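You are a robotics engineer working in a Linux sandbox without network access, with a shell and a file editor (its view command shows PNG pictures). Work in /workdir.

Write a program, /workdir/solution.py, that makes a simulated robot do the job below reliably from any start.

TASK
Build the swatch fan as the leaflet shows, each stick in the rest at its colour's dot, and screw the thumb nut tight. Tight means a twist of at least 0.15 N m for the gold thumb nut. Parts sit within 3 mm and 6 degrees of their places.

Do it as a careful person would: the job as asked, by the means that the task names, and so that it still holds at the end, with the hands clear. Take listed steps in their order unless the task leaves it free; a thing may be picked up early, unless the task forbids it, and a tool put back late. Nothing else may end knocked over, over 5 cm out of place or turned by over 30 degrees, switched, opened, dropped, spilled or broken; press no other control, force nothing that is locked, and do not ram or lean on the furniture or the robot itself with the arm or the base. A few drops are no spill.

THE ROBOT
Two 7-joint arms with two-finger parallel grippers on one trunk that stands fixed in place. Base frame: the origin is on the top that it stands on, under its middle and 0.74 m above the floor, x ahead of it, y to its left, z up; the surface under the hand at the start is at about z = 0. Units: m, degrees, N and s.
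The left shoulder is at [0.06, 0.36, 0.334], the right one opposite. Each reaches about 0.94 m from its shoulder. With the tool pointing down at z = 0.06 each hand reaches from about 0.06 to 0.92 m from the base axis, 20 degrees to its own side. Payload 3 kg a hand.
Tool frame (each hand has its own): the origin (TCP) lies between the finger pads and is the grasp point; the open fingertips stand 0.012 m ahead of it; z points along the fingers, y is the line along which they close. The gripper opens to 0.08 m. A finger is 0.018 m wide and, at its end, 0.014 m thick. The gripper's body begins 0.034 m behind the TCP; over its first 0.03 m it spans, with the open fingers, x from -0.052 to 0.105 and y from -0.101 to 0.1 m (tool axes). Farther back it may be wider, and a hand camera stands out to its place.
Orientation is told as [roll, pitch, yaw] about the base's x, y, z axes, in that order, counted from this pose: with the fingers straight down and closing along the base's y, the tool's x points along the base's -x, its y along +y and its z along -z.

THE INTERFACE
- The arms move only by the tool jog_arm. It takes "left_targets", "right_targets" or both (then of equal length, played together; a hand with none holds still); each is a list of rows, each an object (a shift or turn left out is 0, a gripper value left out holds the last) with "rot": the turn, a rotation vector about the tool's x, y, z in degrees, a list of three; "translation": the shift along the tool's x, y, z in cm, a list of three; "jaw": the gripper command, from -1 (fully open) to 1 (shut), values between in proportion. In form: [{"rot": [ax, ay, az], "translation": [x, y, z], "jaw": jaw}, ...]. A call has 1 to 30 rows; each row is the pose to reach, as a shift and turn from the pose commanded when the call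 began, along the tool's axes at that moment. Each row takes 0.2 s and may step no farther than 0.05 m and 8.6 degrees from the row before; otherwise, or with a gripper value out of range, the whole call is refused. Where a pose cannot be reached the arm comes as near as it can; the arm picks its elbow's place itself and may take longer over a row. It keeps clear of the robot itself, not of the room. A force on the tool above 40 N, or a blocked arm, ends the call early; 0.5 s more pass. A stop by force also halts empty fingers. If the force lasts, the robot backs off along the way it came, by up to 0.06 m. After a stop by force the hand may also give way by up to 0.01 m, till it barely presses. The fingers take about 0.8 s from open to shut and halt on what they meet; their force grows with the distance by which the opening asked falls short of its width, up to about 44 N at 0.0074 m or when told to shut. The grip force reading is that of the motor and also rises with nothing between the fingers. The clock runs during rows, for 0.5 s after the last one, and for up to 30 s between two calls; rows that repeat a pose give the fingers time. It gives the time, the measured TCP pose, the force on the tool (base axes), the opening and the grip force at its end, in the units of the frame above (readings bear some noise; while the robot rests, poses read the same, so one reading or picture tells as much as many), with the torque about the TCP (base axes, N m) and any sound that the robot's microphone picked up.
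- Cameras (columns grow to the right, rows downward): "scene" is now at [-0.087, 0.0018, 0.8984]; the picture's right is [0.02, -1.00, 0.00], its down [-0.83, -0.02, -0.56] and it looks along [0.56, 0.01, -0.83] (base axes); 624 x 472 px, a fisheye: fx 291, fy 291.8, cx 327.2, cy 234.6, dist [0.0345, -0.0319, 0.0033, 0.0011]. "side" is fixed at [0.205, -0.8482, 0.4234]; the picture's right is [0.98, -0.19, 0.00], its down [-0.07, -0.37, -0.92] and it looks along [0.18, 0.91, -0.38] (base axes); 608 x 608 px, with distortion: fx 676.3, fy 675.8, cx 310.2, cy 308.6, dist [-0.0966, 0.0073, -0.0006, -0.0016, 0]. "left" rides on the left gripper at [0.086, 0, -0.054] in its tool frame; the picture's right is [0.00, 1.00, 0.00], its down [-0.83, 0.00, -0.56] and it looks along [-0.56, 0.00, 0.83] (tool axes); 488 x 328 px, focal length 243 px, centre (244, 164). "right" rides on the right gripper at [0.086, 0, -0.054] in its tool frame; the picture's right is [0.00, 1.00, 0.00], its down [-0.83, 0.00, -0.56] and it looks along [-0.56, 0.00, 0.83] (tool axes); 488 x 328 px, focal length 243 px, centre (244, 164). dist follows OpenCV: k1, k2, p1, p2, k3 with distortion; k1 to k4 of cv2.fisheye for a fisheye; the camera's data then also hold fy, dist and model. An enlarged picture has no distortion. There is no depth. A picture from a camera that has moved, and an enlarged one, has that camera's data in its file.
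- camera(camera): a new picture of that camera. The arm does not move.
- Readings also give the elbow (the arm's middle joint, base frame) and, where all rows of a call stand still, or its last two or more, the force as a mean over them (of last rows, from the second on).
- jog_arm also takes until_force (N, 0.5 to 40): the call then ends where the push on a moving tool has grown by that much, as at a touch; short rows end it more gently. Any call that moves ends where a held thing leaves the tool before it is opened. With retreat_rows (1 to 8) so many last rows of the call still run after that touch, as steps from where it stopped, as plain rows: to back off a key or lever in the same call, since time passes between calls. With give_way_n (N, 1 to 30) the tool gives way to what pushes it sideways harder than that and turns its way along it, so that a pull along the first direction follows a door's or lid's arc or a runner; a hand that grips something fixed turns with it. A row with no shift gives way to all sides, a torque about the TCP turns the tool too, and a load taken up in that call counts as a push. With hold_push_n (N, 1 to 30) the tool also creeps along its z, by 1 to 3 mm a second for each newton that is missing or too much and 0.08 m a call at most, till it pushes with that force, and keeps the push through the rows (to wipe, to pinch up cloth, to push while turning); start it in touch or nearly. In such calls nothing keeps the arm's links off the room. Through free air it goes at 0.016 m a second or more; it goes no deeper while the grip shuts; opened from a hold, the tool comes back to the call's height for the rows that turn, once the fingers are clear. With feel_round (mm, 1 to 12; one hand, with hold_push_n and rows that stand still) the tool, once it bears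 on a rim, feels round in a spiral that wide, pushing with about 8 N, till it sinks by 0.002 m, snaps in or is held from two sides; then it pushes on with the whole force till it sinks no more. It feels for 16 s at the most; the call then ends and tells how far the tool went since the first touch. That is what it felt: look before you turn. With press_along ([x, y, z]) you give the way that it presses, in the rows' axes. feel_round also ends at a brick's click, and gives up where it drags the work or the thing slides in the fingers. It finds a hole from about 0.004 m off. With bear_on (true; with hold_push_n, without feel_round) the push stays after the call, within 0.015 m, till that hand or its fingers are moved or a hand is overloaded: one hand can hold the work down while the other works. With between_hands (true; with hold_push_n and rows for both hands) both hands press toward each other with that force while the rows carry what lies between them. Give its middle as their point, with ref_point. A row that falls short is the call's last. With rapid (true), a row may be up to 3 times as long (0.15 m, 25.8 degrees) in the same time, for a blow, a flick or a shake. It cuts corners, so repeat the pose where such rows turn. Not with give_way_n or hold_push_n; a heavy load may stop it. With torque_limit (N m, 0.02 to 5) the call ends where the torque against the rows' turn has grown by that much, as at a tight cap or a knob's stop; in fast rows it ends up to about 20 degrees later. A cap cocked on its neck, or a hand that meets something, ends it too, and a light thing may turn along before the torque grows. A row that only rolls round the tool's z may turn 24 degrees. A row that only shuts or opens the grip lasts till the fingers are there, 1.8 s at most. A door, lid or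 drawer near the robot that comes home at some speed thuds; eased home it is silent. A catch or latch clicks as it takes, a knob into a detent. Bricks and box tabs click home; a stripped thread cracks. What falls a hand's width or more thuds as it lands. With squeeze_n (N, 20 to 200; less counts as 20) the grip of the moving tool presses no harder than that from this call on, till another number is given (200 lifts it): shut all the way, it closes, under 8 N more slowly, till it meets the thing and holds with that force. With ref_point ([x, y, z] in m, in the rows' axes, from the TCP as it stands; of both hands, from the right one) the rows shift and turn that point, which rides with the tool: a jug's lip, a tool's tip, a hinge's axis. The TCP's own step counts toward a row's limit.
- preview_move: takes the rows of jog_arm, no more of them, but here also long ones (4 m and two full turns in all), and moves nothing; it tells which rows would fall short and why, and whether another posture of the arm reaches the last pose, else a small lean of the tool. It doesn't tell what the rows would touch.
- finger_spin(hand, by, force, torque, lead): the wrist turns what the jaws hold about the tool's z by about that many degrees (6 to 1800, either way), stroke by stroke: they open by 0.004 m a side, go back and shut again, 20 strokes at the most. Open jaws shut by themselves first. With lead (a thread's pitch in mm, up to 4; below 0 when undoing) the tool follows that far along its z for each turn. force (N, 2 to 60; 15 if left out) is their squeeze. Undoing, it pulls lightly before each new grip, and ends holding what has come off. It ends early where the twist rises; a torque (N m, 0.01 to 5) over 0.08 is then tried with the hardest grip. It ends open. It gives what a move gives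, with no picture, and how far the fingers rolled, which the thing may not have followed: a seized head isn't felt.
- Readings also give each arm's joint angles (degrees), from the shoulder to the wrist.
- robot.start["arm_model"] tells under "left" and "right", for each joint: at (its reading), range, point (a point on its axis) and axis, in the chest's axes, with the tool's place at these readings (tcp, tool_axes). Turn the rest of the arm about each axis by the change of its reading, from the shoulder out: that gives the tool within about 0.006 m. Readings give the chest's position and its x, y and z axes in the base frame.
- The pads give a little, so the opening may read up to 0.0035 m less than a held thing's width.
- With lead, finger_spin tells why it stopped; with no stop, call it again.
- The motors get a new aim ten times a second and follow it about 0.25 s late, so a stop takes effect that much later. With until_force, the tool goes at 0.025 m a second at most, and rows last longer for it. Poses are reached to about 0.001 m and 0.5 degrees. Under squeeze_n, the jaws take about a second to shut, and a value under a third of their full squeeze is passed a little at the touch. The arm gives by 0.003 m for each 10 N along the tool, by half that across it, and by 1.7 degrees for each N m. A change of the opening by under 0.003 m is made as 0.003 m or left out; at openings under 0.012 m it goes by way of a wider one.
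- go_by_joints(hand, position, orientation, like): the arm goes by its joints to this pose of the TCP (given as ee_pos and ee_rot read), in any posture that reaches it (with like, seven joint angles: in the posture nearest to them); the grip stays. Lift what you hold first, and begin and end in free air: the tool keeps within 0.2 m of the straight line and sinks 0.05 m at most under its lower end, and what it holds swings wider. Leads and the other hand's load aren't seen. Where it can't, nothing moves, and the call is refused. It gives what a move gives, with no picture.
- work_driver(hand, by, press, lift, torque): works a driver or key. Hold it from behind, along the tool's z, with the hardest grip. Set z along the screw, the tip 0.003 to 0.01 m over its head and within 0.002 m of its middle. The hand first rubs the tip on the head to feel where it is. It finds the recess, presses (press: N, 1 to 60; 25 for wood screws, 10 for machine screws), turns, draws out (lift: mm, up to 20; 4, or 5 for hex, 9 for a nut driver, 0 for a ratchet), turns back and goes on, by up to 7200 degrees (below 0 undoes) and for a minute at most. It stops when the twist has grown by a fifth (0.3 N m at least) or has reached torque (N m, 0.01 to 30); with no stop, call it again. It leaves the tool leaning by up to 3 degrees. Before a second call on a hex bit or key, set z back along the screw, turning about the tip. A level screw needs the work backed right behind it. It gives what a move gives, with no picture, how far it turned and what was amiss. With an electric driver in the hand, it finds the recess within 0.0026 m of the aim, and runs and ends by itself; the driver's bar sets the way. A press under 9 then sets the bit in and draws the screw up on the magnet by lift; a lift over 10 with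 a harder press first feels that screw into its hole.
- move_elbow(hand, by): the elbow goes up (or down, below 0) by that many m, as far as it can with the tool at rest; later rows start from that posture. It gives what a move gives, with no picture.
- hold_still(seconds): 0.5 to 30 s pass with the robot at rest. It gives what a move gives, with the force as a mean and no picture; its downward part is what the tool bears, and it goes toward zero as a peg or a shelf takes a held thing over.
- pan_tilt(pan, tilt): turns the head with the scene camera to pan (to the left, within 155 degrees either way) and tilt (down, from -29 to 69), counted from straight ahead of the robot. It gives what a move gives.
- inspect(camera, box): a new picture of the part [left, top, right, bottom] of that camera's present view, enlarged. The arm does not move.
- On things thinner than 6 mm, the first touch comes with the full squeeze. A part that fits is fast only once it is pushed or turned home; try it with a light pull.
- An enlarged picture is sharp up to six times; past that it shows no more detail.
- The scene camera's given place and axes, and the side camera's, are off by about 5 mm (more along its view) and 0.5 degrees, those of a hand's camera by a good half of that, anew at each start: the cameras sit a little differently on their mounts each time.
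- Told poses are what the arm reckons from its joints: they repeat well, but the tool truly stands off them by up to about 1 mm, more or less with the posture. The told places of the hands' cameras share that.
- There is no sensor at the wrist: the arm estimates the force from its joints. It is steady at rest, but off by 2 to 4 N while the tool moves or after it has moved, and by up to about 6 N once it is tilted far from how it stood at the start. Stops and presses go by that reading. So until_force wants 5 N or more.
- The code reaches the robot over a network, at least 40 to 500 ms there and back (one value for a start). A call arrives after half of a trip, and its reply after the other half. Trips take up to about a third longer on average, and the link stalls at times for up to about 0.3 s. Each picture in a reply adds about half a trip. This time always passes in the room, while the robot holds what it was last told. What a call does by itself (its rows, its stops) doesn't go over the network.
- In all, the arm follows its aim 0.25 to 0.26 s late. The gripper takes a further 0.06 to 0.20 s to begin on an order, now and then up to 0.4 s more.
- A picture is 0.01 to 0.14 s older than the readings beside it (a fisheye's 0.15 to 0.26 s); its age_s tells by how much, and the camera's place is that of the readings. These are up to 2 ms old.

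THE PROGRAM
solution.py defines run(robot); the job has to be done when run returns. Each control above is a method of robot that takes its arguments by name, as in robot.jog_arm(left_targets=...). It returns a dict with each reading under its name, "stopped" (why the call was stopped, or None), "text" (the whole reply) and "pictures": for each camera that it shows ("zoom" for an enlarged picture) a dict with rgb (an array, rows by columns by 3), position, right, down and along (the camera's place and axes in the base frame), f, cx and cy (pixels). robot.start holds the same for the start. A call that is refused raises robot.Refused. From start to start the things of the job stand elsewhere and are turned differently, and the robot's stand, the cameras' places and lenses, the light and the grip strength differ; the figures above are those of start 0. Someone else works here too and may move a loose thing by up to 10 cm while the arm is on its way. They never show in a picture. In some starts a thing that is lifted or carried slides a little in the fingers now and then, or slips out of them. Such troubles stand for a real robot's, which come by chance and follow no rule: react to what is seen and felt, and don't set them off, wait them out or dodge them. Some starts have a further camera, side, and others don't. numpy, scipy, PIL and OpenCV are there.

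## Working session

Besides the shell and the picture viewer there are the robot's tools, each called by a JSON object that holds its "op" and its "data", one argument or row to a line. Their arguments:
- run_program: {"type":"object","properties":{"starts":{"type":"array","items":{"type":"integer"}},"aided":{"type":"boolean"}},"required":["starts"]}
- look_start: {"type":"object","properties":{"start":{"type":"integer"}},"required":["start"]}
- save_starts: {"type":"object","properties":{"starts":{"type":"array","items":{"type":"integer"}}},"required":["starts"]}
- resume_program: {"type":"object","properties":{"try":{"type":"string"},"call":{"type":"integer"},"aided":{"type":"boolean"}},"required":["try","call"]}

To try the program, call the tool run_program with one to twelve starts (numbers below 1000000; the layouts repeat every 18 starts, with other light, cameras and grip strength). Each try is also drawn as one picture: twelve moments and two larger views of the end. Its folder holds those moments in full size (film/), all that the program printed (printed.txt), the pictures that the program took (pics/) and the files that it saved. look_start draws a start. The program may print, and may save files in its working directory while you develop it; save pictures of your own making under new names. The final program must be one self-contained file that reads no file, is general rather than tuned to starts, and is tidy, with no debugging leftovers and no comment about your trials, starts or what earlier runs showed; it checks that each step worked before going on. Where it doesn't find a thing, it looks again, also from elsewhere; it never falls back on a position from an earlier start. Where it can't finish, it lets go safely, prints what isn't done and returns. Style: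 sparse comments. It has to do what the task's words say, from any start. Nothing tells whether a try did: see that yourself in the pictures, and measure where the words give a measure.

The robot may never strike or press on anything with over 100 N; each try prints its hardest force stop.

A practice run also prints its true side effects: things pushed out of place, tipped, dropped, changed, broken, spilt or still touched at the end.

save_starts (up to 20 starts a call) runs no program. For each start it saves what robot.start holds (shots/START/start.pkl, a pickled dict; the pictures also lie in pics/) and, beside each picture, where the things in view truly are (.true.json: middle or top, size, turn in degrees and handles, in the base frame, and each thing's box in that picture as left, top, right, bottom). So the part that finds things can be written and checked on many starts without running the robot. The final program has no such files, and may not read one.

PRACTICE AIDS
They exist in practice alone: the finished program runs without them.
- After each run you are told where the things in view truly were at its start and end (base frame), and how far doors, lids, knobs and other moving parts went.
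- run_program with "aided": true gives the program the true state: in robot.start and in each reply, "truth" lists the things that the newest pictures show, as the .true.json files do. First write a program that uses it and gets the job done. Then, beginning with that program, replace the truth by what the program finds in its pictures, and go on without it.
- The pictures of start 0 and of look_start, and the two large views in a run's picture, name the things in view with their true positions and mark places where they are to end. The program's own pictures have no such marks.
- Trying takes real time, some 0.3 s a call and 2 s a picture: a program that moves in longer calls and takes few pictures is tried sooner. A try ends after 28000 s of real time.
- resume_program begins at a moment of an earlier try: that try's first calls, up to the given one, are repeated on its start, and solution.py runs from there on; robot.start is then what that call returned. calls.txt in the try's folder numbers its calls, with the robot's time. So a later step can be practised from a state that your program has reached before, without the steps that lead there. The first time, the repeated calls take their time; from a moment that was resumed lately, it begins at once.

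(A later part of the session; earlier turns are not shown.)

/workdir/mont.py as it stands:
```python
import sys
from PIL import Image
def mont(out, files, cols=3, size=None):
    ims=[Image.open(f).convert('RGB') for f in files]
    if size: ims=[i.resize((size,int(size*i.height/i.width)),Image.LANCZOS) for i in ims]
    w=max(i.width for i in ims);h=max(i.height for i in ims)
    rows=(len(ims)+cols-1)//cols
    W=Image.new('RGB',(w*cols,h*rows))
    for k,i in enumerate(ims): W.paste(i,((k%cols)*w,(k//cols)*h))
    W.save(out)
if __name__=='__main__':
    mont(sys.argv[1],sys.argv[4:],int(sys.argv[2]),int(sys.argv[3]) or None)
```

```bash
cd /workdir && ls && cat p1_see.py
```

```text
a.png
an1.py
an2.py
an3.py
an4.py
an5.py
an6.py
an7.py
an8.py
an9.py
b.png
ba.pkl
ba2.pkl
kin.py
kin_core.py
lib0.py
m0.png
m1.png
m2.png
mont.py
p1_see.py
pics
runs
shots
solution.py
start0
t1.py
"""Builds the swatch fan: seven sticks over the post into their rests, then the thumb nut.

Lengths are in mm and angles in degrees. Poses are 4x4 matrices in the base frame.
"""
import cv2
import numpy as np
from scipy.ndimage import gaussian_filter1d, map_coordinates
from scipy.optimize import least_squares
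from scipy.spatial.transform import Rotation

# The leaflet's order, from the lowest rest to the highest, with each colour's hue.
HUES = {'purple': 270, 'blue': 226, 'teal': 180, 'green': 120, 'yellow': 50, 'orange': 17, 'red': 357}
ORDER = list(HUES)

# Stand: origin on the table under the post, x toward the middle dot.
PLATE_TOP, COLLAR_TOP, POST_TOP = 14.0, 24.0, 57.0
RIM, BACK, DOT_RING, REST_STEP = 140.9, 35.6, 133.0, 25.0
# Stick: origin in the middle of the eye on the top face, x toward the nail.
THICK, WIDTH = 3.0, 11.0
# Nut: origin in the middle of the top face.
NUT_HIGH, NUT_WIDE = 14.0, 25.0


class Trouble(Exception):
    """A step did not work."""


def pose(x=0.0, y=0.0, z=0.0, yaw=0.0, pitch=0.0, roll=0.0):
    out = np.eye(4)
    out[:3, :3] = Rotation.from_euler('xyz', [roll, pitch, yaw], degrees=True).as_matrix()
    out[:3, 3] = x, y, z
    return out


def parts_of(T):
    """The arguments of pose() that give T."""
    return np.r_[T[:3, 3], Rotation.from_matrix(T[:3, :3]).as_euler('xyz', degrees=True)[::-1]]


def inv(T):
    return np.linalg.inv(T)


def carry(T, points):
    return np.asarray(points, float) @ T[:3, :3].T + T[:3, 3]


def at_height(T, z):
    out = T.copy()
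    out[2, 3] = z
    return out


def apart(A, B):
    """Distance and angle between two poses."""
    D = inv(A) @ B
    return np.linalg.norm(D[:3, 3]), np.degrees(Rotation.from_matrix(D[:3, :3]).magnitude())


def wrap(angle):
    return (angle + 180) % 360 - 180


def rest_angle(index):
    return REST_STEP * (3 - index)


def seat(index):
    """The pose of a stick in its rest, relative to the stand."""
    return pose(z=COLLAR_TOP + THICK * (index + 1), yaw=rest_angle(index))


# ---------------------------------------------------------------- pictures

RED, WHITE, CHROMA = range(3)


class View:
    """A pinhole picture and the pose of its camera."""

    def __init__(self, picture, correction=np.eye(4), free_below=None):
        axes = np.array([picture['right'], picture['down'], picture['along']]).T
        self.told = np.eye(4)
        self.told[:3, :3] = Rotation.from_matrix(axes).as_matrix()
        self.told[:3, 3] = 1000 * np.asarray(picture['position'])
        self.camera = self.told @ correction
        self.f = picture['f']
        self.middle = np.array([picture['cx'], picture['cy']]) - 0.5
        self.rgb = np.asarray(picture['rgb'], np.float32)
        low, high = self.rgb.min(2), self.rgb.max(2)
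        self.planes = np.array([self.rgb[..., 0], low, high - low])
        self.size = np.array(self.rgb.shape[1::-1])
        self.last_row = self.size[1] if free_below is None else self.middle[1] + self.f * free_below

    def project(self, points, camera=None):
        local = carry(inv(self.camera if camera is None else camera), points)
        return self.middle + self.f * local[..., :2] / np.maximum(local[..., 2:], 1.0)

    def shows(self, pixels, margin=2):
        return ((pixels > margin) & (pixels < self.size - 1 - margin)).all(-1)

    def colours(self, points):
        pixels = self.project(points)
        return np.stack([map_coordinates(self.rgb[..., c], pixels[:, ::-1].T, order=1) for c in range(3)], 1)

    def plan(self, low, high, z, step):
        """The plane at height z as seen from above: its points, their colours, and which are in view."""
        x, y = np.meshgrid(np.arange(low[0], high[0], step), np.arange(low[1], high[1], step), indexing='ij')
        points = np.dstack([x, y, np.full_like(x, z)])
        pixels = self.project(points).astype(np.float32)
        blur = step * self.f / (self.camera[2, 3] - z) / 3
        rgb = cv2.GaussianBlur(self.rgb, (0, 0), max(blur, 0.3))
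        rgb = cv2.remap(rgb, pixels[..., 0], pixels[..., 1], cv2.INTER_LINEAR, borderMode=cv2.BORDER_REPLICATE)
        return points, rgb, self.shows(pixels) & (pixels[..., 1] < self.last_row)


# ---------------------------------------------------------------- edge models

def edges(points, normals, z, plane, sign, wall=0.0):
    """Rows of x, y, z, outward normal, picture plane, sign of its change outward, height of the wall below."""
    points = np.asarray(points, float)
    normals = np.broadcast_to(np.asarray(normals, float), points.shape)
    one = np.ones(len(points))
    return np.c_[points, z * one, normals, plane * one, sign * one, wall * one]


def arc(radius, angles, *rest, middle=(0, 0), inward=False):
    out = np.c_[np.cos(np.radians(angles)), np.sin(np.radians(angles))]
    return edges(np.add(middle, radius * out), -out if inward else out, *rest)


def line(start, end, count, normal, *rest):
    return edges(np.linspace(start, end, count), normal, *rest)


def dot_edges(first=0):
    rings = [arc(5.0, np.arange(0, 360, 30), PLATE_TOP + 0.1, CHROMA, -1,
                 middle=carry(pose(yaw=rest_angle(i)), [DOT_RING, 0, 0])[:2]) for i in range(first, 7)]
    return np.vstack(rings + [np.zeros((0, 8))])


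OUTLINE = np.vstack(
    [arc(RIM, np.arange(-88, 89, 2), PLATE_TOP, RED, 1, PLATE_TOP),
     line((-BACK, -132), (-BACK, 132), 45, (-1, 0), PLATE_TOP, RED, 1, PLATE_TOP)]
    + [line((-30, s * RIM), (0, s * RIM), 7, (0, s), PLATE_TOP, RED, 1, PLATE_TOP) for s in (1, -1)])

STICK = np.vstack(
    [arc(8.5, np.arange(48, 313, 11), 0, WHITE, -1, THICK),
     arc(3.5, np.arange(0, 360, 18), 0, WHITE, -1, THICK, inward=True),
     line((40, -3), (40, 3), 7, (-1, 0), 0, WHITE, 1),
     line((80, -3), (80, 3), 5, (1, 0), 0, WHITE, 1)]
    + [line((a, s * 5.5), (b, s * 5.5), n, (0, s), 0, WHITE, -1, THICK)
       for s in (1, -1) for a, b, n in ((10, 37, 12), (83, 92, 4))]
    + [line((43, s * 4.5), (77, s * 4.5), 8, (0, s), 0, WHITE, 1) for s in (1, -1)])

NUT = np.vstack(
    [arc(3.2, np.arange(0, 360, 15), 0, CHROMA, -1, inward=True),
     arc(12.2, np.arange(0, 360, 8), 0, CHROMA, -1, NUT_HIGH)])


class Trace:
    """The picture's edges near those of a model at a guessed pose."""

    def __init__(self, view, model, T, reach):
        points = model[:, :3].copy()
        normals = np.c_[model[:, 3:5], np.zeros(len(model))]
        sight = carry(inv(T), view.camera[:3, 3]) - points
        walled = (sight * normals).sum(1) / np.abs(sight[:, 2]) * model[:, 7]
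        points[walled > 0, 2] -= model[walled > 0, 7]
        pixels = view.project(carry(T, points))
        along = view.project(carry(T, points + np.cross(normals, [0, 0, 0.1]))) - pixels
        across = along[:, ::-1] * [1, -1] / (np.linalg.norm(along, axis=1, keepdims=True) + 1e-9)
        scale = 10 * ((view.project(carry(T, points + 0.1 * normals)) - pixels) * across).sum(1)
        across *= np.sign(scale)[:, None]
        span = np.clip(reach * np.abs(scale), 2, 40)
        steps = np.arange(-span.max() - 2, span.max() + 2, 0.5)
        samples = pixels[:, None] + across[:, None] * steps[:, None]
        planes = np.broadcast_to(model[:, 5:6], samples.shape[:2])
        profile = map_coordinates(view.planes, [planes, samples[..., 1], samples[..., 0]], order=1, mode='nearest')
        slope = 2 * gaussian_filter1d(profile, 1.8, axis=1, order=1) * model[:, 6:7]
        liking = slope * np.maximum(1 - 0.4 * (steps / span[:, None]) ** 2, 0) * (np.abs(steps) <= span[:, None])
        rows, best = np.arange(len(model)), liking.argmax(1).clip(1, len(steps) - 2)
        before, peak, after = (slope[rows, best + k] for k in (-1, 0, 1))
        shift = steps[best] + np.clip(0.25 * (before - after) / np.minimum(before - 2 * peak + after, -1e-6), -0.5, 0.5)
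        self.view, self.points, self.across, self.scale = view, points, across, np.abs(scale)
        self.found = pixels + across * shift[:, None]
        self.in_view = view.shows(pixels)
        self.used = self.in_view & (peak > 2.0) & (np.abs(shift) < span)
        self.weight = np.where(walled > 0.25, 0.25, 1.0)

    def misses(self, T, camera=None):
        return ((self.view.project(carry(T, self.points), camera) - self.found) * self.across).sum(1)

    def residuals(self, T, camera=None):
        return (self.misses(T, camera) * self.weight)[self.used]

    def matched(self, T, slack):
        return self.used & (np.abs(self.misses(T)) < np.maximum(0.8, slack * self.scale) / self.weight ** 0.5)


def soften(residuals, scale):
    """Residuals whose squares grow only slowly beyond scale."""
    return np.sign(residuals) * scale * np.sqrt(np.log1p((residuals / scale) ** 2))


def fit(view, model, guess, spread, reaches):
    """Moves a model onto the picture's edges. spread is the guess's doubt in the terms of pose()."""
    free = np.flatnonzero(spread)
    doubt = np.asarray(spread, float)[free]

    def moved(values):
        change = np.zeros(6)
        change[free] = values * doubt
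        return guess @ pose(*change)

    values = np.zeros(len(free))
    for reach in reaches:
        trace = Trace(view, model, moved(values), reach)
        scale = max(0.4, 0.2 * reach * np.median(trace.scale))
        values = least_squares(lambda v: np.r_[soften(trace.residuals(moved(v)), scale) / scale, v],
                               values, method='lm', max_nfev=60).x
    return moved(values), trace


# ---------------------------------------------------------------- finding things

def peaks(scores, places, least, gap, count):
    """Indices of the best scores whose places lie apart."""
    chosen = []
    for i in np.argsort(-scores)[:2000]:
        if scores[i] < least or len(chosen) == count:
            break
        if all(np.linalg.norm(places[i] - places[j]) > gap for j in chosen):
            chosen.append(i)
    return chosen


def track_stand(view, guess, first_dot, spread=(8, 8, 0, 3, 0, 0), reaches=(8, 4, 2, 1.5)):
    """The stand's pose near a guess, or None. Dots before first_dot are covered by sticks."""
    T, trace = fit(view, np.vstack([OUTLINE, dot_edges(first_dot)]), guess, spread, reaches)
    good, seen = trace.matched(T, 1.2), trace.in_view
    rim = np.arange(len(good)) < 89
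    if good[rim].sum() < max(20, 0.45 * seen[rim].sum()) or good[~rim].sum() < max(8, 0.35 * seen[~rim].sum()):
        return None
    return T


def find_stand(view, first_dot, low=(-50, -480), high=(620, 480), step=4.0):
    points, rgb, seen = view.plan(low, high, PLATE_TOP, step)
    slope = np.array(np.gradient(np.log(rgb[..., 0] + 10)))
    slope *= cv2.erode(seen.astype(np.uint8), np.ones((5, 5))) / np.maximum(np.hypot(*slope), 0.2)
    half = int(150 / step) + 1
    scores, yaws = np.zeros(seen.shape), np.zeros(seen.shape)
    for yaw in range(0, 360, 4):
        turn = pose(yaw=yaw)[:2, :2]
        cells = tuple(np.rint(OUTLINE[:, :2] @ turn.T / step + half).astype(int).T)
        score = 0
        for axis in (0, 1):
            kernel = np.zeros((2 * half + 1, 2 * half + 1))
            np.add.at(kernel, cells, OUTLINE[:, 3:5] @ turn[axis] / len(OUTLINE))
            score = score + cv2.filter2D(slope[axis], -1, kernel, borderType=cv2.BORDER_CONSTANT)
        yaws[score > scores] = yaw
        scores = np.maximum(scores, score)
    places = points.reshape(-1, 3)[:, :2]
    for i in peaks(scores.ravel(), places, 0.3, 30, 2):
        T = track_stand(view, pose(*places[i], 0, yaws.flat[i]), first_dot, (8, 8, 8, 4, 0.3, 0.3))
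        if T is not None:
            return T
    return None


def stick_colour(view, T):
    """The name of the colour on a stick's label, judged against its white shaft."""
    label = np.median(view.colours(carry(T, [[x, 0, 0] for x in range(46, 76, 3)])), 0)
    white = np.median(view.colours(carry(T, [[x, 0, 0] for x in (26, 30, 34, 85, 88, 91)])), 0) + 1
    balanced = label / np.sqrt(white / white.max() / [1.0, 0.96, 0.9])
    hue, saturation, _ = cv2.cvtColor(balanced.astype(np.float32)[None, None], cv2.COLOR_RGB2HSV)[0, 0]
    name = min(HUES, key=lambda n: abs(wrap(hue - HUES[n])))
    return name if saturation > 0.25 else None


def track_stick(view, guess, spread, reaches, model=STICK, least=0.6):
    T, trace = fit(view, model, guess, spread, reaches)
    good = trace.matched(T, 0.5)
    ends = np.abs(model[:, 4]) < 0.5
    if good.sum() < least * max(trace.in_view.sum(), 0.7 * len(model)) or good[ends].sum() < 4:
        return None
    return T


def find_sticks(view, low, high, z, step=1.5):
    """Rough poses of the sticks in view by colour, from their pattern of white and coloured parts."""
    points, rgb, seen = view.plan(low, high, z, step)
    white = rgb.min(2)
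    around = cv2.medianBlur(white.clip(0, 255).astype(np.uint8), 25)
    cells = np.argwhere(seen & (white > 1.2 * around + 8) & (white > 0.55 * rgb.max(2)))
    cells = cells[(cells.sum(1) % 2 == 0)]
    level = np.log(white + 12)
    tint = 1 - white / (rgb.max(2) + 1)
    groups = {'shaft': [(x, 0) for x in (11, 17, 23, 29, 35)] + [(0, 6), (0, -6)], 'gap': [(85, 0), (91, 0)],
              'label': [(x, y) for x in (45, 60, 75) for y in (2, -2)], 'nail': [(103, 3), (103, -3), (114, 0)],
              'left': [(x, 10) for x in (15, 33, 88)], 'right': [(x, -10) for x in (15, 33, 88)]}
    scores, yaws = np.zeros(len(cells)), np.zeros(len(cells))
    for yaw in range(0, 360, 3):
        turn = pose(yaw=yaw)[:2, :2]

        def mean(image, name):
            offsets = np.rint((np.array(groups[name]) - [35, 0]) @ turn.T / step).astype(int)
            index = (cells[:, None] + offsets).clip(0, np.array(seen.shape) - 1)
            return image[index[..., 0], index[..., 1]].mean(1)

        shaft, gap, label = mean(level, 'shaft'), mean(level, 'gap'), mean(level, 'label')
        score = np.min([shaft - label, gap - label, gap - mean(level, 'nail'),
                        1.5 * ((shaft + gap) / 2 - np.maximum(mean(level, 'left'), mean(level, 'right'))),
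                        2.5 * (mean(tint, 'label') - mean(tint, 'shaft'))], 0)
        yaws[score > scores] = yaw
        scores = np.maximum(scores, score)
    places = points[cells[:, 0], cells[:, 1]]
    found = {}
    for i in peaks(scores, places, 0.3, 12, 14):
        guess = pose(*places[i], yaws[i]) @ pose(-35)
        T = track_stick(view, guess, (5, 3, 12, 3, 5, 0), (6, 3, 2, 1), least=0.5)
        colour = None if T is None else stick_colour(view, T)
        if colour:
            found.setdefault(colour, T)
    return found


def track_nut(view, guess, spread, reaches):
    T, trace = fit(view, NUT, guess, spread, reaches)
    good = trace.matched(T, 0.6)
    return T if good[:24].sum() >= 12 and good[24:].sum() >= 12 else None


def find_nut(view, low, high, z, step=1.0):
    """The nut's rough pose, from its gold face round a dark hole."""
    points, rgb, seen = view.plan(low, high, z, step)
    hue, tint, value = cv2.cvtColor(rgb, cv2.COLOR_RGB2HSV).transpose(2, 0, 1)
    cells = np.argwhere(seen & (value < 0.8 * cv2.medianBlur(value.clip(0, 255).astype(np.uint8), 15)))
    if not len(cells):
        return None

    def ring(image, radius):
        angles = np.arange(12) * np.pi / 6
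        offsets = np.rint(radius / step * np.c_[np.cos(angles), np.sin(angles)]).astype(int)
        index = (cells[:, None] + offsets).clip(0, np.array(seen.shape) - 1)
        return image[index[..., 0], index[..., 1]]

    gold = tint * (np.abs(hue - 39) < 13)
    face = np.sort(np.c_[ring(gold, 6), ring(gold, 9)], 1)[:, 3]
    hole = np.log((ring(value, 6).min(1) + 8) / (ring(value, 1).mean(1) + 8))
    scores = np.min([2 * (face - 0.35), hole, 2 * (face - np.median(ring(gold, 19), 1))], 0)
    places = points[cells[:, 0], cells[:, 1]]
    best = peaks(scores, places, 0.2, 10, 1)
    return pose(*places[best[0]]) if best else None


def find_post_tip(view, guess, step=0.1):
    """The middle of the post's flat, chamfered tip near a guess, and how clearly it stands out."""
    points, rgb, _ = view.plan(guess[:2] - 6, guess[:2] + 6, guess[2], step)
    down, across = np.gradient(cv2.GaussianBlur(np.log(rgb + 20), (0, 0), 1.2), axis=(0, 1))
    score = 0
    for angle in np.radians(np.arange(0, 360, 7.5)):
        c, s = np.cos(angle), np.sin(angle)
        radial = np.linalg.norm(c * down + s * across, axis=2)
        radial = radial / (radial + 0.02)
        for radius, weight in ((2.0, 1.0), (1.4, -0.5), (0.9, -0.5)):
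            score = score + weight / 48 * np.roll(radial, (-round(radius * c / step), -round(radius * s / step)), (0, 1))
    score[np.linalg.norm(points - guess, axis=2) > 2.5] = -1
    best = np.unravel_index(score.argmax(), score.shape)
    return points[best], score[best]
```

```bash
cd /workdir && cat kin_core.py && cat t1.py && cat lib0.py && cat solution.py
```

```text
import numpy as np, cv2
from scipy.optimize import least_squares
from scipy.spatial.transform import Rotation
DOWN=np.diag([-1.,1,-1])
def turn(v): return cv2.Rodrigues(np.asarray(v,float))[0]
def yaw_turn(a): return turn([0,0,np.radians(a)])
def wrap(a): return (a+180)%360-180
class Chain:
    def __init__(self,start,hand):
        m=start['arm_model'][hand]; chest=np.array(start['chest position'])
        self.side=1 if hand=='left' else -1
        self.at=np.array(m['at']); self.low,self.high=np.array(m['range']).T
        self.points=np.array(m['point'])+chest; self.axes=np.array(m['axis'])
        self.tcp=np.array(m['tcp'])+chest; self.tool=np.array(m['tool_axes']).T
    def forward(self,q):
        R,t,pts=np.eye(3),np.zeros(3),[]
        for p,a,d in zip(self.points,self.axes,np.radians(q-self.at)):
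            pts.append(R@p+t); J=turn(a*d); t=t+R@(p-J@p); R=R@J
        return R@self.tcp+t,R@self.tool,pts
    def strain(self,q,pts):
        room=np.minimum(q-self.low,self.high-q)
        arm=np.linspace(pts[3],pts[4],4)
        pole=np.hypot(arm[:,0]+0.12*arm[:,2],arm[:,1])
        return np.r_[q[[2,4]]/60,np.maximum(0,np.array([15,12,15,6,15,12,14])-room)/3,max(0,48-q[3])/5,
                     np.maximum(0,0.17-pole)/0.02,max(0,abs(pts[3][1])-0.48)/0.02,max(0,0.42-pts[3][2])/0.03]
    def solve(self,p,R,seed):
        def res(q):
            P,Q,pts=self.forward(q)
            return np.r_[(P-p)*500,cv2.Rodrigues(Q@R.T)[0].ravel()*200,self.strain(q,pts)]
        r=least_squares(res,np.clip(seed,self.low+2,self.high-2),bounds=(self.low,self.high),max_nfev=60,ftol=1e-4)
        return 2*r.cost,r.x
    def postures(self,p,R):
        d=p-self.points[0]; az=np.degrees(np.arctan2(d[1],d[0])); yaw=np.degrees(np.arctan2(-R[1,0],-R[0,0]))
        out=[]
        for sw in (0,-60,60):
            q7=wrap(self.side*(yaw-az)+45)-45
            for q in {q7, q7-360 if q7>60 else q7+360 if q7<-150 else q7}:
                out.append(self.solve(p,R,np.array([-self.side*az-sw,-10-abs(sw)/2,sw,125,sw/2,60,q])))
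        return sorted(out,key=lambda c:c[0])
from p1_see import *
import pickle,glob,time
np.set_printoptions(precision=1,suppress=True,linewidth=150)
for f in sorted(glob.glob('runs/006_*/log.pkl')):
    L=pickle.load(open(f,'rb'));tr=L[-1];print(f,tr['post']*1000,tr['a'])
    for e in L:
        if e['tag']=='scenez':
            v=View(e['pic']);t=time.time()
            S=find_stand(v,0);t1=time.time()
            K=find_sticks(v,(90,-600),(520,600),20);t2=time.time();N=find_nut(v,(90,-600),(480,600),22)
            print(' stand',None if S is None else parts_of(S),'nut',None if N is None else parts_of(N)[:2]-np.array(tr['T']['gold thumb nut']['centre'][:2])*1000,round(t1-t,1),round(t2-t1,1),round(time.time()-t2,1))
            for c,T in K.items():
                k=tr['T'][c+' display stick'];print('    ',c,carry(T,[60,0,0])-np.array(k['centre'])*1000,parts_of(T)[3:]-[k['yaw']+90,0,0])
import numpy as np, cv2, pickle
from scipy.spatial.transform import Rotation as Rot
R0=np.diag([-1.,1,-1])
def Rtool(yaw,pitch=0,roll=0): return Rot.from_euler('xyz',[roll,pitch,yaw],degrees=True).as_matrix()@R0
class B:
    def __init__(s,robot):
        s.r=robot; s.last=robot.start; s.log=[]
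    def pose(s,h):
        e=s.last[h+'_ee_rot']
        return np.array(s.last[h+'_ee_pos']),Rtool(e[2],e[1],e[0])
    def show(s,h):
        l=s.last
        print(h,l['t'],l[h+'_ee_pos'],l[h+'_ee_rot'],l[h+'_joint angles'],l[h+'_force'],l[h+'_opening'],l[h+'_grasp_force'],l['stopped'])
    def move(s,h,p,yaw,jaw=None,pitch=0,step=0.035,hold=1,**kw):
        p0,R=s.pose(h); R1=Rtool(yaw,0,0)@Rot.from_euler('y',pitch,degrees=True).as_matrix()
        d=R.T@(np.array(p)-p0); w=Rot.from_matrix(R.T@R1).as_rotvec(degrees=True)
        n=int(max(1,np.ceil(np.linalg.norm(d)/step),np.ceil(np.linalg.norm(w)/8)))
        rows=[dict(rot=list(w*min(k,n)/n),translation=list(100*d*min(k,n)/n)) for k in range(1,n+1+hold)]
        if jaw is not None:
            for r in rows: r['jaw']=jaw
        s.last=s.r.jog_arm(**{h+'_targets':rows},**kw); s.show(h)
        return s.last
    def cam(s,h,box=None,tag=''):
        r=s.r.camera(camera=h) if box is None else s.r.inspect(camera=h,box=box)
        p=r['pictures'][h if box is None else 'zoom']
        s.log.append(dict(tag=tag,hand=h,pic=p,state={k:v for k,v in s.last.items() if k not in('pictures','text')}))
        return p
    def save(s): pickle.dump(s.log,open('log.pkl','wb'))
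import numpy as np, cv2
from scipy.optimize import least_squares
from scipy.spatial.transform import Rotation
DOWN=np.diag([-1.,1,-1])
def turn(v): return cv2.Rodrigues(np.asarray(v,float))[0]
def yaw_turn(a): return turn([0,0,np.radians(a)])
def wrap(a): return (a+180)%360-180
class Chain:
    def __init__(self,start,hand):
        m=start['arm_model'][hand]; chest=np.array(start['chest position'])
        self.side=1 if hand=='left' else -1
        self.at=np.array(m['at']); self.low,self.high=np.array(m['range']).T
        self.points=np.array(m['point'])+chest; self.axes=np.array(m['axis'])
        self.tcp=np.array(m['tcp'])+chest; self.tool=np.array(m['tool_axes']).T
    def forward(self,q):
        R,t,pts=np.eye(3),np.zeros(3),[]
        for p,a,d in zip(self.points,self.axes,np.radians(q-self.at)):
            pts.append(R@p+t); J=turn(a*d); t=t+R@(p-J@p); R=R@J
        return R@self.tcp+t,R@self.tool,pts
    def strain(self,q,pts):
        room=np.minimum(q-self.low,self.high-q)
        arm=np.linspace(pts[3],pts[4],4)
        pole=np.hypot(arm[:,0]+0.12*arm[:,2],arm[:,1])
        return np.r_[q[[2,4]]/60,np.maximum(0,np.array([15,12,15,6,15,12,14])-room)/3,max(0,48-q[3])/5,
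                     np.maximum(0,0.17-pole)/0.02,max(0,abs(pts[3][1])-0.48)/0.02,max(0,0.42-pts[3][2])/0.03]
    def solve(self,p,R,seed):
        def res(q):
            P,Q,pts=self.forward(q)
            return np.r_[(P-p)*500,cv2.Rodrigues(Q@R.T)[0].ravel()*200,self.strain(q,pts)]
        r=least_squares(res,np.clip(seed,self.low+2,self.high-2),bounds=(self.low,self.high),max_nfev=60,ftol=1e-4)
        return 2*r.cost,r.x
    def postures(self,p,R):
        d=p-self.points[0]; az=np.degrees(np.arctan2(d[1],d[0])); yaw=np.degrees(np.arctan2(-R[1,0],-R[0,0]))
        out=[]
        for sw in (0,-60,60):
            q7=wrap(self.side*(yaw-az)+45)-45
            for q in {q7, q7-360 if q7>60 else q7+360 if q7<-150 else q7}:
                out.append(self.solve(p,R,np.array([-self.side*az-sw,-10-abs(sw)/2,sw,125,sw/2,60,q])))
        return sorted(out,key=lambda c:c[0])
import numpy as np, cv2, pickle
from scipy.spatial.transform import Rotation as Rot
R0=np.diag([-1.,1,-1])
def Rtool(yaw,pitch=0,roll=0): return Rot.from_euler('xyz',[roll,pitch,yaw],degrees=True).as_matrix()@R0
class B:
    def __init__(s,robot):
        s.r=robot; s.last=robot.start; s.log=[]
    def pose(s,h):
        e=s.last[h+'_ee_rot']
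        return np.array(s.last[h+'_ee_pos']),Rtool(e[2],e[1],e[0])
    def show(s,h):
        l=s.last
        print(h,l['t'],l[h+'_ee_pos'],l[h+'_ee_rot'],l[h+'_joint angles'],l[h+'_force'],l[h+'_opening'],l[h+'_grasp_force'],l['stopped'])
    def move(s,h,p,yaw,jaw=None,pitch=0,step=0.035,hold=1,**kw):
        p0,R=s.pose(h); R1=Rtool(yaw,0,0)@Rot.from_euler('y',pitch,degrees=True).as_matrix()
        d=R.T@(np.array(p)-p0); w=Rot.from_matrix(R.T@R1).as_rotvec(degrees=True)
        n=int(max(1,np.ceil(np.linalg.norm(d)/step),np.ceil(np.linalg.norm(w)/8)))
        rows=[dict(rot=list(w*min(k,n)/n),translation=list(100*d*min(k,n)/n)) for k in range(1,n+1+hold)]
        if jaw is not None:
            for r in rows: r['jaw']=jaw
        s.last=s.r.jog_arm(**{h+'_targets':rows},**kw); s.show(h)
        return s.last
    def cam(s,h,box=None,tag=''):
        r=s.r.camera(camera=h) if box is None else s.r.inspect(camera=h,box=box)
        p=r['pictures'][h if box is None else 'zoom']
        s.log.append(dict(tag=tag,hand=h,pic=p,state={k:v for k,v in s.last.items() if k not in('pictures','text')}))
        return p
    def save(s): pickle.dump(s.log,open('log.pkl','wb'))
def run(robot):
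    b=B(robot); ch={h:Chain(robot.start,h) for h in('left','right')}; b.show=lambda h:None
    T={t['name']:t for t in robot.start['truth']}
    for h,s in (('left',1),('right',-1)):
        p=b.pose(h)[0]; p[2]=max(p[2],0.31); b.move(h,p,0); b.move(h,[0.52,0.46*s,0.31],0)
    robot.pan_tilt(pan=0,tilt=66); b.cam('scene',tag='scene')
    for box in ([150,180,290,320],[257,180,397,320],[364,180,504,320],[150,130,504,340]): b.cam('scene',box,tag='scenez')
    st=T['swatch stand']; a=st['yaw']+90; post=np.array(st['centre'])-0.053*yaw_turn(a)[:,0]; post[2]=0
    def at(r,ang,z,side=0): return post+yaw_turn(a+ang)@[r,side,z]
    for h,s in (('left',1),('right',-1)):
        b.move(h,[0.33,0.05*s,0.31],0)
        for r,ang,z in ((.05,0,.22),(.05,-45*s,.16),(.05,45*s,.16),(.1,0,.16),(.02,0,.16),(.05,0,.145)):
            b.move(h,at(r,ang,z),a+ang,hold=2,step=.02); b.cam(h,tag='cal')
        b.cam(h,[100,200,388,328],tag='open')
        b.move(h,at(r,ang,z),a+ang,hold=5,jaw=.5); b.cam(h,[100,200,388,328],tag='half')
        b.move(h,[0.33,0.05*s,0.31],0,jaw=-1); b.move(h,[0.52,0.46*s,0.31],0)
    b.log.append(dict(tag='truth',post=post,a=a,T=T))
    b.save()
```

View /workdir/start0/pics/000_scene.png

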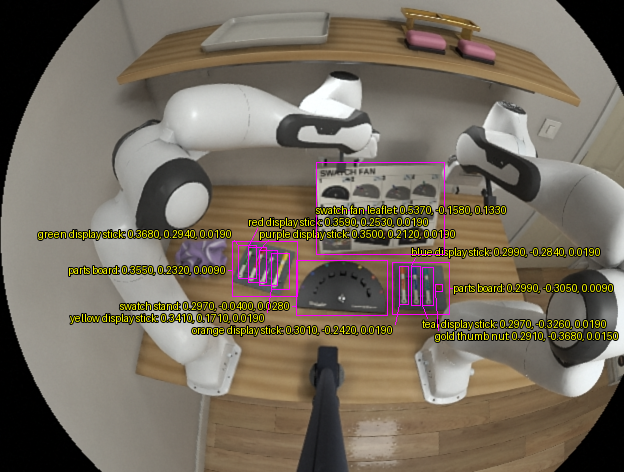

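```bash
cd /workdir && ls runs runs/006_start11 runs/006_start11/pics && cat runs/006_start11/calls.txt | head -30 && python3 - <<'E'
import pickle
s=pickle.load(open('shots/0/start.pkl','rb'))
for k,v in s.items():
    if k not in('pictures','text','arm_model'): print(k,v)
print(s['arm_model'])
print({k:{a:(b.shape if a=='rgb' else b) for a,b in v.items()} for k,v in s['pictures'].items()})
E
cat shots/0/pics/*scene*.true.json
```

```text
runs:
002_start0
003_start0
004_start3
005_start3
006_start11
006_start13
006_start4

runs/006_start11:
calls.txt
film
film.png
log.pkl
pics
printed.txt
solution.py

runs/006_start11/pics:
000_left.json
000_left.png
000_right.json
000_right.png
000_scene.json
000_scene.png
000_side.json
000_side.png
007_scene.json
007_scene.png
008_zoom.json
008_zoom.png
009_zoom.json
009_zoom.png
010_zoom.json
010_zoom.png
011_zoom.json
011_zoom.png
015_left.json
015_left.png
017_left.json
017_left.png
020_left.json
020_left.png
022_left.json
022_left.png
024_left.json
024_left.png
027_left.json
027_left.png
028_zoom.json
028_zoom.png
030_zoom.json
030_zoom.png
037_right.json
037_right.png
039_right.json
039_right.png
042_right.json
042_right.png
044_right.json
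044_right.png
046_right.json
046_right.png
049_right.json
049_right.png
050_zoom.json
050_zoom.png
052_zoom.json
052_zoom.png
1 1.0 s jog_arm
2 4.3 s jog_arm
3 5.3 s jog_arm
4 7.4 s jog_arm
5 8.7 s pan_tilt
6 8.8 s camera
7 9.1 s inspect
8 9.4 s inspect
9 9.6 s inspect
10 9.9 s inspect
11 13.6 s jog_arm
12 16.0 s jog_arm
13 16.2 s camera
14 18.5 s jog_arm
15 18.7 s camera
16 22.2 s jog_arm
17 22.4 s camera
18 24.8 s jog_arm
19 24.9 s camera
20 26.9 s jog_arm
21 27.1 s camera
22 28.6 s jog_arm
23 28.8 s camera
24 29.0 s inspect
25 30.9 s jog_arm
26 31.1 s inspect
27 33.3 s jog_arm
28 36.7 s jog_arm
29 40.2 s jog_arm
30 42.3 s jog_arm
stopped None
t 0.0
left_ee_pos [0.5574, -0.0176, 0.3027]
left_ee_rot [0.0, 0.0, 0.1]
left_force [0.0, 0.0, 0.0]
left_ft_torque [0.0, 0.0, 0.0]
left_opening 0.08
left_grasp_force 0.0
left_joint angles [33.6, 14.6, 3.9, 103.7, -1.1, 61.7, 38.0]
left_elbow [0.1899, 0.2671, 0.619]
right_ee_pos [0.4381, -0.3837, 0.3397]
right_ee_rot [0.0, 0.0, 0.0]
right_force [0.0, 0.0, 0.0]
right_ft_torque [0.0, 0.0, 0.0]
right_opening 0.08
right_grasp_force 0.0
right_joint angles [-3.2, -30.4, -0.4, 147.5, -0.2, 62.9, -3.4]
right_elbow [-0.029, -0.356, 0.648]
chest position [0.0001, -0.0, 0.3341]
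chest axes [[1.0, 0.0004, 0.0], [-0.0004, 1.0, 0.0], [0.0, 0.0, 1.0]]
head pan, tilt [1.4, 56.0]
{'left': {'at': [33.61, 14.63, 3.92, 103.69, -1.1, 61.73, 37.99], 'range': [[-164.0, 164.0], [-99.0, 99.0], [-164.0, 164.0], [6.0, 174.0], [-164.0, 164.0], [-33.0, 179.0], [-209.0, 119.0]], 'point': [[0.06, 0.36, 0.0], [0.06, 0.36, 0.0], [0.1264, 0.3158, 0.3058], [0.1896, 0.267, 0.285], [0.4882, 0.0363, 0.1758], [0.4882, 0.0363, 0.1758], [0.5575, -0.0178, 0.0687]], 'axis': [[0.0, 0.0, -1.0], [0.5536, 0.8328, 0.0], [-0.2103, 0.1398, -0.9676], [0.6074, 0.7942, -0.0173], [-0.6945, 0.5415, 0.4737], [0.6148, 0.7887, -0.0003], [0.0003, 0.0002, 1.0]], 'slides': [False, False, False, False, False, False, False], 'tcp': [0.5575, -0.0178, -0.0313], 'tool_axes': [[-1.0, -0.0009, 0.0003], [-0.0009, 1.0, -0.0002], [-0.0003, -0.0002, -1.0]]}, 'right': {'at': [-3.21, -30.41, -0.39, 147.53, -0.21, 62.87, -3.44], 'range': [[-164.0, 164.0], [-99.0, 99.0], [-164.0, 164.0], [6.0, 174.0], [-164.0, 164.0], [-33.0, 179.0], [-209.0, 119.0]], 'point': [[0.06, -0.36, 0.0], [0.06, -0.36, 0.0], [-0.0997, -0.351, 0.2726], [-0.0287, -0.3556, 0.3143], [0.35, -0.3787, 0.2127], [0.35, -0.3787, 0.2127], [0.4378, -0.3839, 0.1057]], 'axis': [[0.0, 0.0, 1.0], [0.056, 0.9984, 0.0], [-0.5054, 0.0283, 0.8624], [0.0618, 0.9981, 0.0034], [0.8884, -0.0534, -0.4559], [0.0601, 0.9982, 0.0002], [0.0002, 0.0002, -1.0]], 'slides': [False, False, False, False, False, False, False], 'tcp': [0.4379, -0.3839, 0.0057], 'tool_axes': [[-1.0, 0.0001, -0.0002], [0.0001, 1.0, 0.0002], [0.0002, 0.0002, -1.0]]}}
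{'scene': {'position': array([-0.087 ,  0.0018,  0.8984]), 'right': array([ 0.0249, -0.9997,  0.    ]), 'down': array([-0.8284, -0.0206, -0.5598]), 'along': array([ 0.5596,  0.0139, -0.8286]), 'f': 291.0, 'cx': 327.2, 'cy': 234.6, 'fy': 291.8, 'dist': array([ 0.0345, -0.0319,  0.0033,  0.0011]), 'model': 'fisheye', 'age_s': 0.225, 'rgb': (472, 624, 3)}, 'right': {'position': array([ 0.3518, -0.3835,  0.3933]), 'right': array([-3.0e-04,  1.0e+00, -1.1e-03]), 'down': array([0.8263, 0.0009, 0.5632]), 'along': array([ 5.632e-01, -7.000e-04, -8.263e-01]), 'f': 242.9, 'cx': 244.0, 'cy': 164.0, 'age_s': 0.023, 'rgb': (328, 488, 3)}, 'left': {'position': array([ 0.4719, -0.018 ,  0.3563]), 'right': array([-0.0011,  1.    , -0.0013]), 'down': array([0.8265, 0.0016, 0.5629]), 'along': array([ 5.628e-01, -4.000e-04, -8.265e-01]), 'f': 242.9, 'cx': 244.0, 'cy': 164.0, 'age_s': 0.033, 'rgb': (328, 488, 3)}, 'side': {'position': array([ 0.205 , -0.8482,  0.4234]), 'right': array([ 0.981 , -0.1942,  0.    ]), 'down': array([-0.0739, -0.3735, -0.9247]), 'along': array([ 0.1796,  0.9071, -0.3807]), 'f': 676.3, 'cx': 310.2, 'cy': 308.6, 'fy': 675.8, 'dist': array([-0.0966,  0.0073, -0.0006, -0.0016,  0.    ]), 'model': 'radial', 'age_s': 0.072, 'rgb': (608, 608, 3)}}
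{"time_s": 0.0, "things": [{"name": "swatch stand", "centre": [0.297, -0.04, 0.028], "size": [0.284, 0.178, 0.057], "yaw": -92.0, "tilt": 0, "foot_top_z": [0.0, 0.057], "box": [296, 260, 387, 315]}, {"name": "purple display stick", "centre": [0.35, 0.212, 0.019], "size": [0.017, 0.136, 0.004], "yaw": -103.0, "tilt": 0, "foot_top_z": [0.017, 0.021], "box": [259, 250, 277, 285]}, {"name": "blue display stick", "centre": [0.299, -0.284, 0.019], "size": [0.017, 0.136, 0.004], "yaw": -92.0, "tilt": 0, "foot_top_z": [0.017, 0.021], "box": [411, 266, 420, 305]}, {"name": "teal display stick", "centre": [0.297, -0.326, 0.019], "size": [0.017, 0.136, 0.004], "yaw": -92.0, "tilt": 0, "foot_top_z": [0.017, 0.021], "box": [422, 267, 433, 305]}, {"name": "green display stick", "centre": [0.368, 0.294, 0.019], "size": [0.017, 0.136, 0.004], "yaw": -103.0, "tilt": 0, "foot_top_z": [0.017, 0.021], "box": [238, 245, 256, 278]}, {"name": "yellow display stick", "centre": [0.341, 0.171, 0.019], "size": [0.017, 0.136, 0.004], "yaw": -103.0, "tilt": 0, "foot_top_z": [0.017, 0.021], "box": [271, 253, 289, 289]}, {"name": "orange display stick", "centre": [0.301, -0.242, 0.019], "size": [0.017, 0.136, 0.004], "yaw": -92.0, "tilt": 0, "foot_top_z": [0.017, 0.021], "box": [399, 266, 408, 304]}, {"name": "red display stick", "centre": [0.359, 0.253, 0.019], "size": [0.017, 0.136, 0.004], "yaw": -103.0, "tilt": 0, "foot_top_z": [0.017, 0.021], "box": [248, 247, 266, 282]}, {"name": "gold thumb nut", "centre": [0.291, -0.368, 0.015], "size": [0.025, 0.025, 0.014], "yaw": 88.0, "tilt": 0, "foot_top_z": [0.008, 0.022], "box": [435, 284, 442, 291]}, {"name": "swatch fan leaflet", "centre": [0.537, -0.158, 0.133], "size": [0.42, 0.193, 0.265], "yaw": -83.0, "tilt": 0, "foot_top_z": [0.0, 0.265], "box":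 [316, 162, 444, 254]}, {"name": "parts board", "centre": [0.299, -0.305, 0.009], "size": [0.18, 0.17, 0.017], "yaw": -92.0, "tilt": 0, "foot_top_z": [0.0, 0.017], "box": [392, 262, 449, 314]}, {"name": "parts board", "centre": [0.355, 0.232, 0.009], "size": [0.18, 0.17, 0.017], "yaw": -103.0, "tilt": 0, "foot_top_z": [0.0, 0.017], "box": [232, 241, 297, 296]}]}
```

```bash
cd /workdir && python3 mont.py m0.png 3 0 runs/006_start11/pics/009_zoom.png runs/006_start11/pics/011_zoom.png runs/006_start13/pics/008_zoom.png && python3 mont.py m1.png 3 0 runs/006_start11/pics/0{15,17,20,22,24,27}_left.png && python3 t1.py | grep -v '^     '
```

```text
runs/006_start11/log.pkl [241.1 -49.7   0. ] 4.0
 stand None nut None 0.5 0.7 0.1
 stand [240.5 -49.6   6.3  28.4   0.2  -0.4] nut None 0.4 0.5 0.1
 stand None nut [ 2. -1.] 0.5 0.5 0.1
 stand None nut [ 1. -1.] 0.4 0.9 0.1
runs/006_start13/log.pkl [273. -30.   0.] 0.0
 stand [ 367.3  175.3  -13.5 -176.9   -0.2    0.1] nut None 0.5 0.7 0.1
 stand [266.8 -36.8   8.6   0.3   0.9  -0.3] nut None 0.4 0.5 0.1
 stand None nut [-1. -8.] 0.5 0.6 0.1
 stand [265.5 -37.4   9.4   0.5   0.6  -0.1] nut [-3. -9.] 0.4 0.9 0.1
runs/006_start4/log.pkl [281.3 -55.5   0. ] 6.0
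 stand None nut None 0.5 0.8 0.1
 stand [282.6 -52.9  -6.3   5.7   0.8  -0.1] nut None 0.4 0.5 0.1
 stand None nut [-6.  8.] 0.5 0.6 0.1
 stand [280.4 -53.1  -3.9   5.7   0.6  -0.1] nut [-7.  8.] 0.4 0.9 0.1
```

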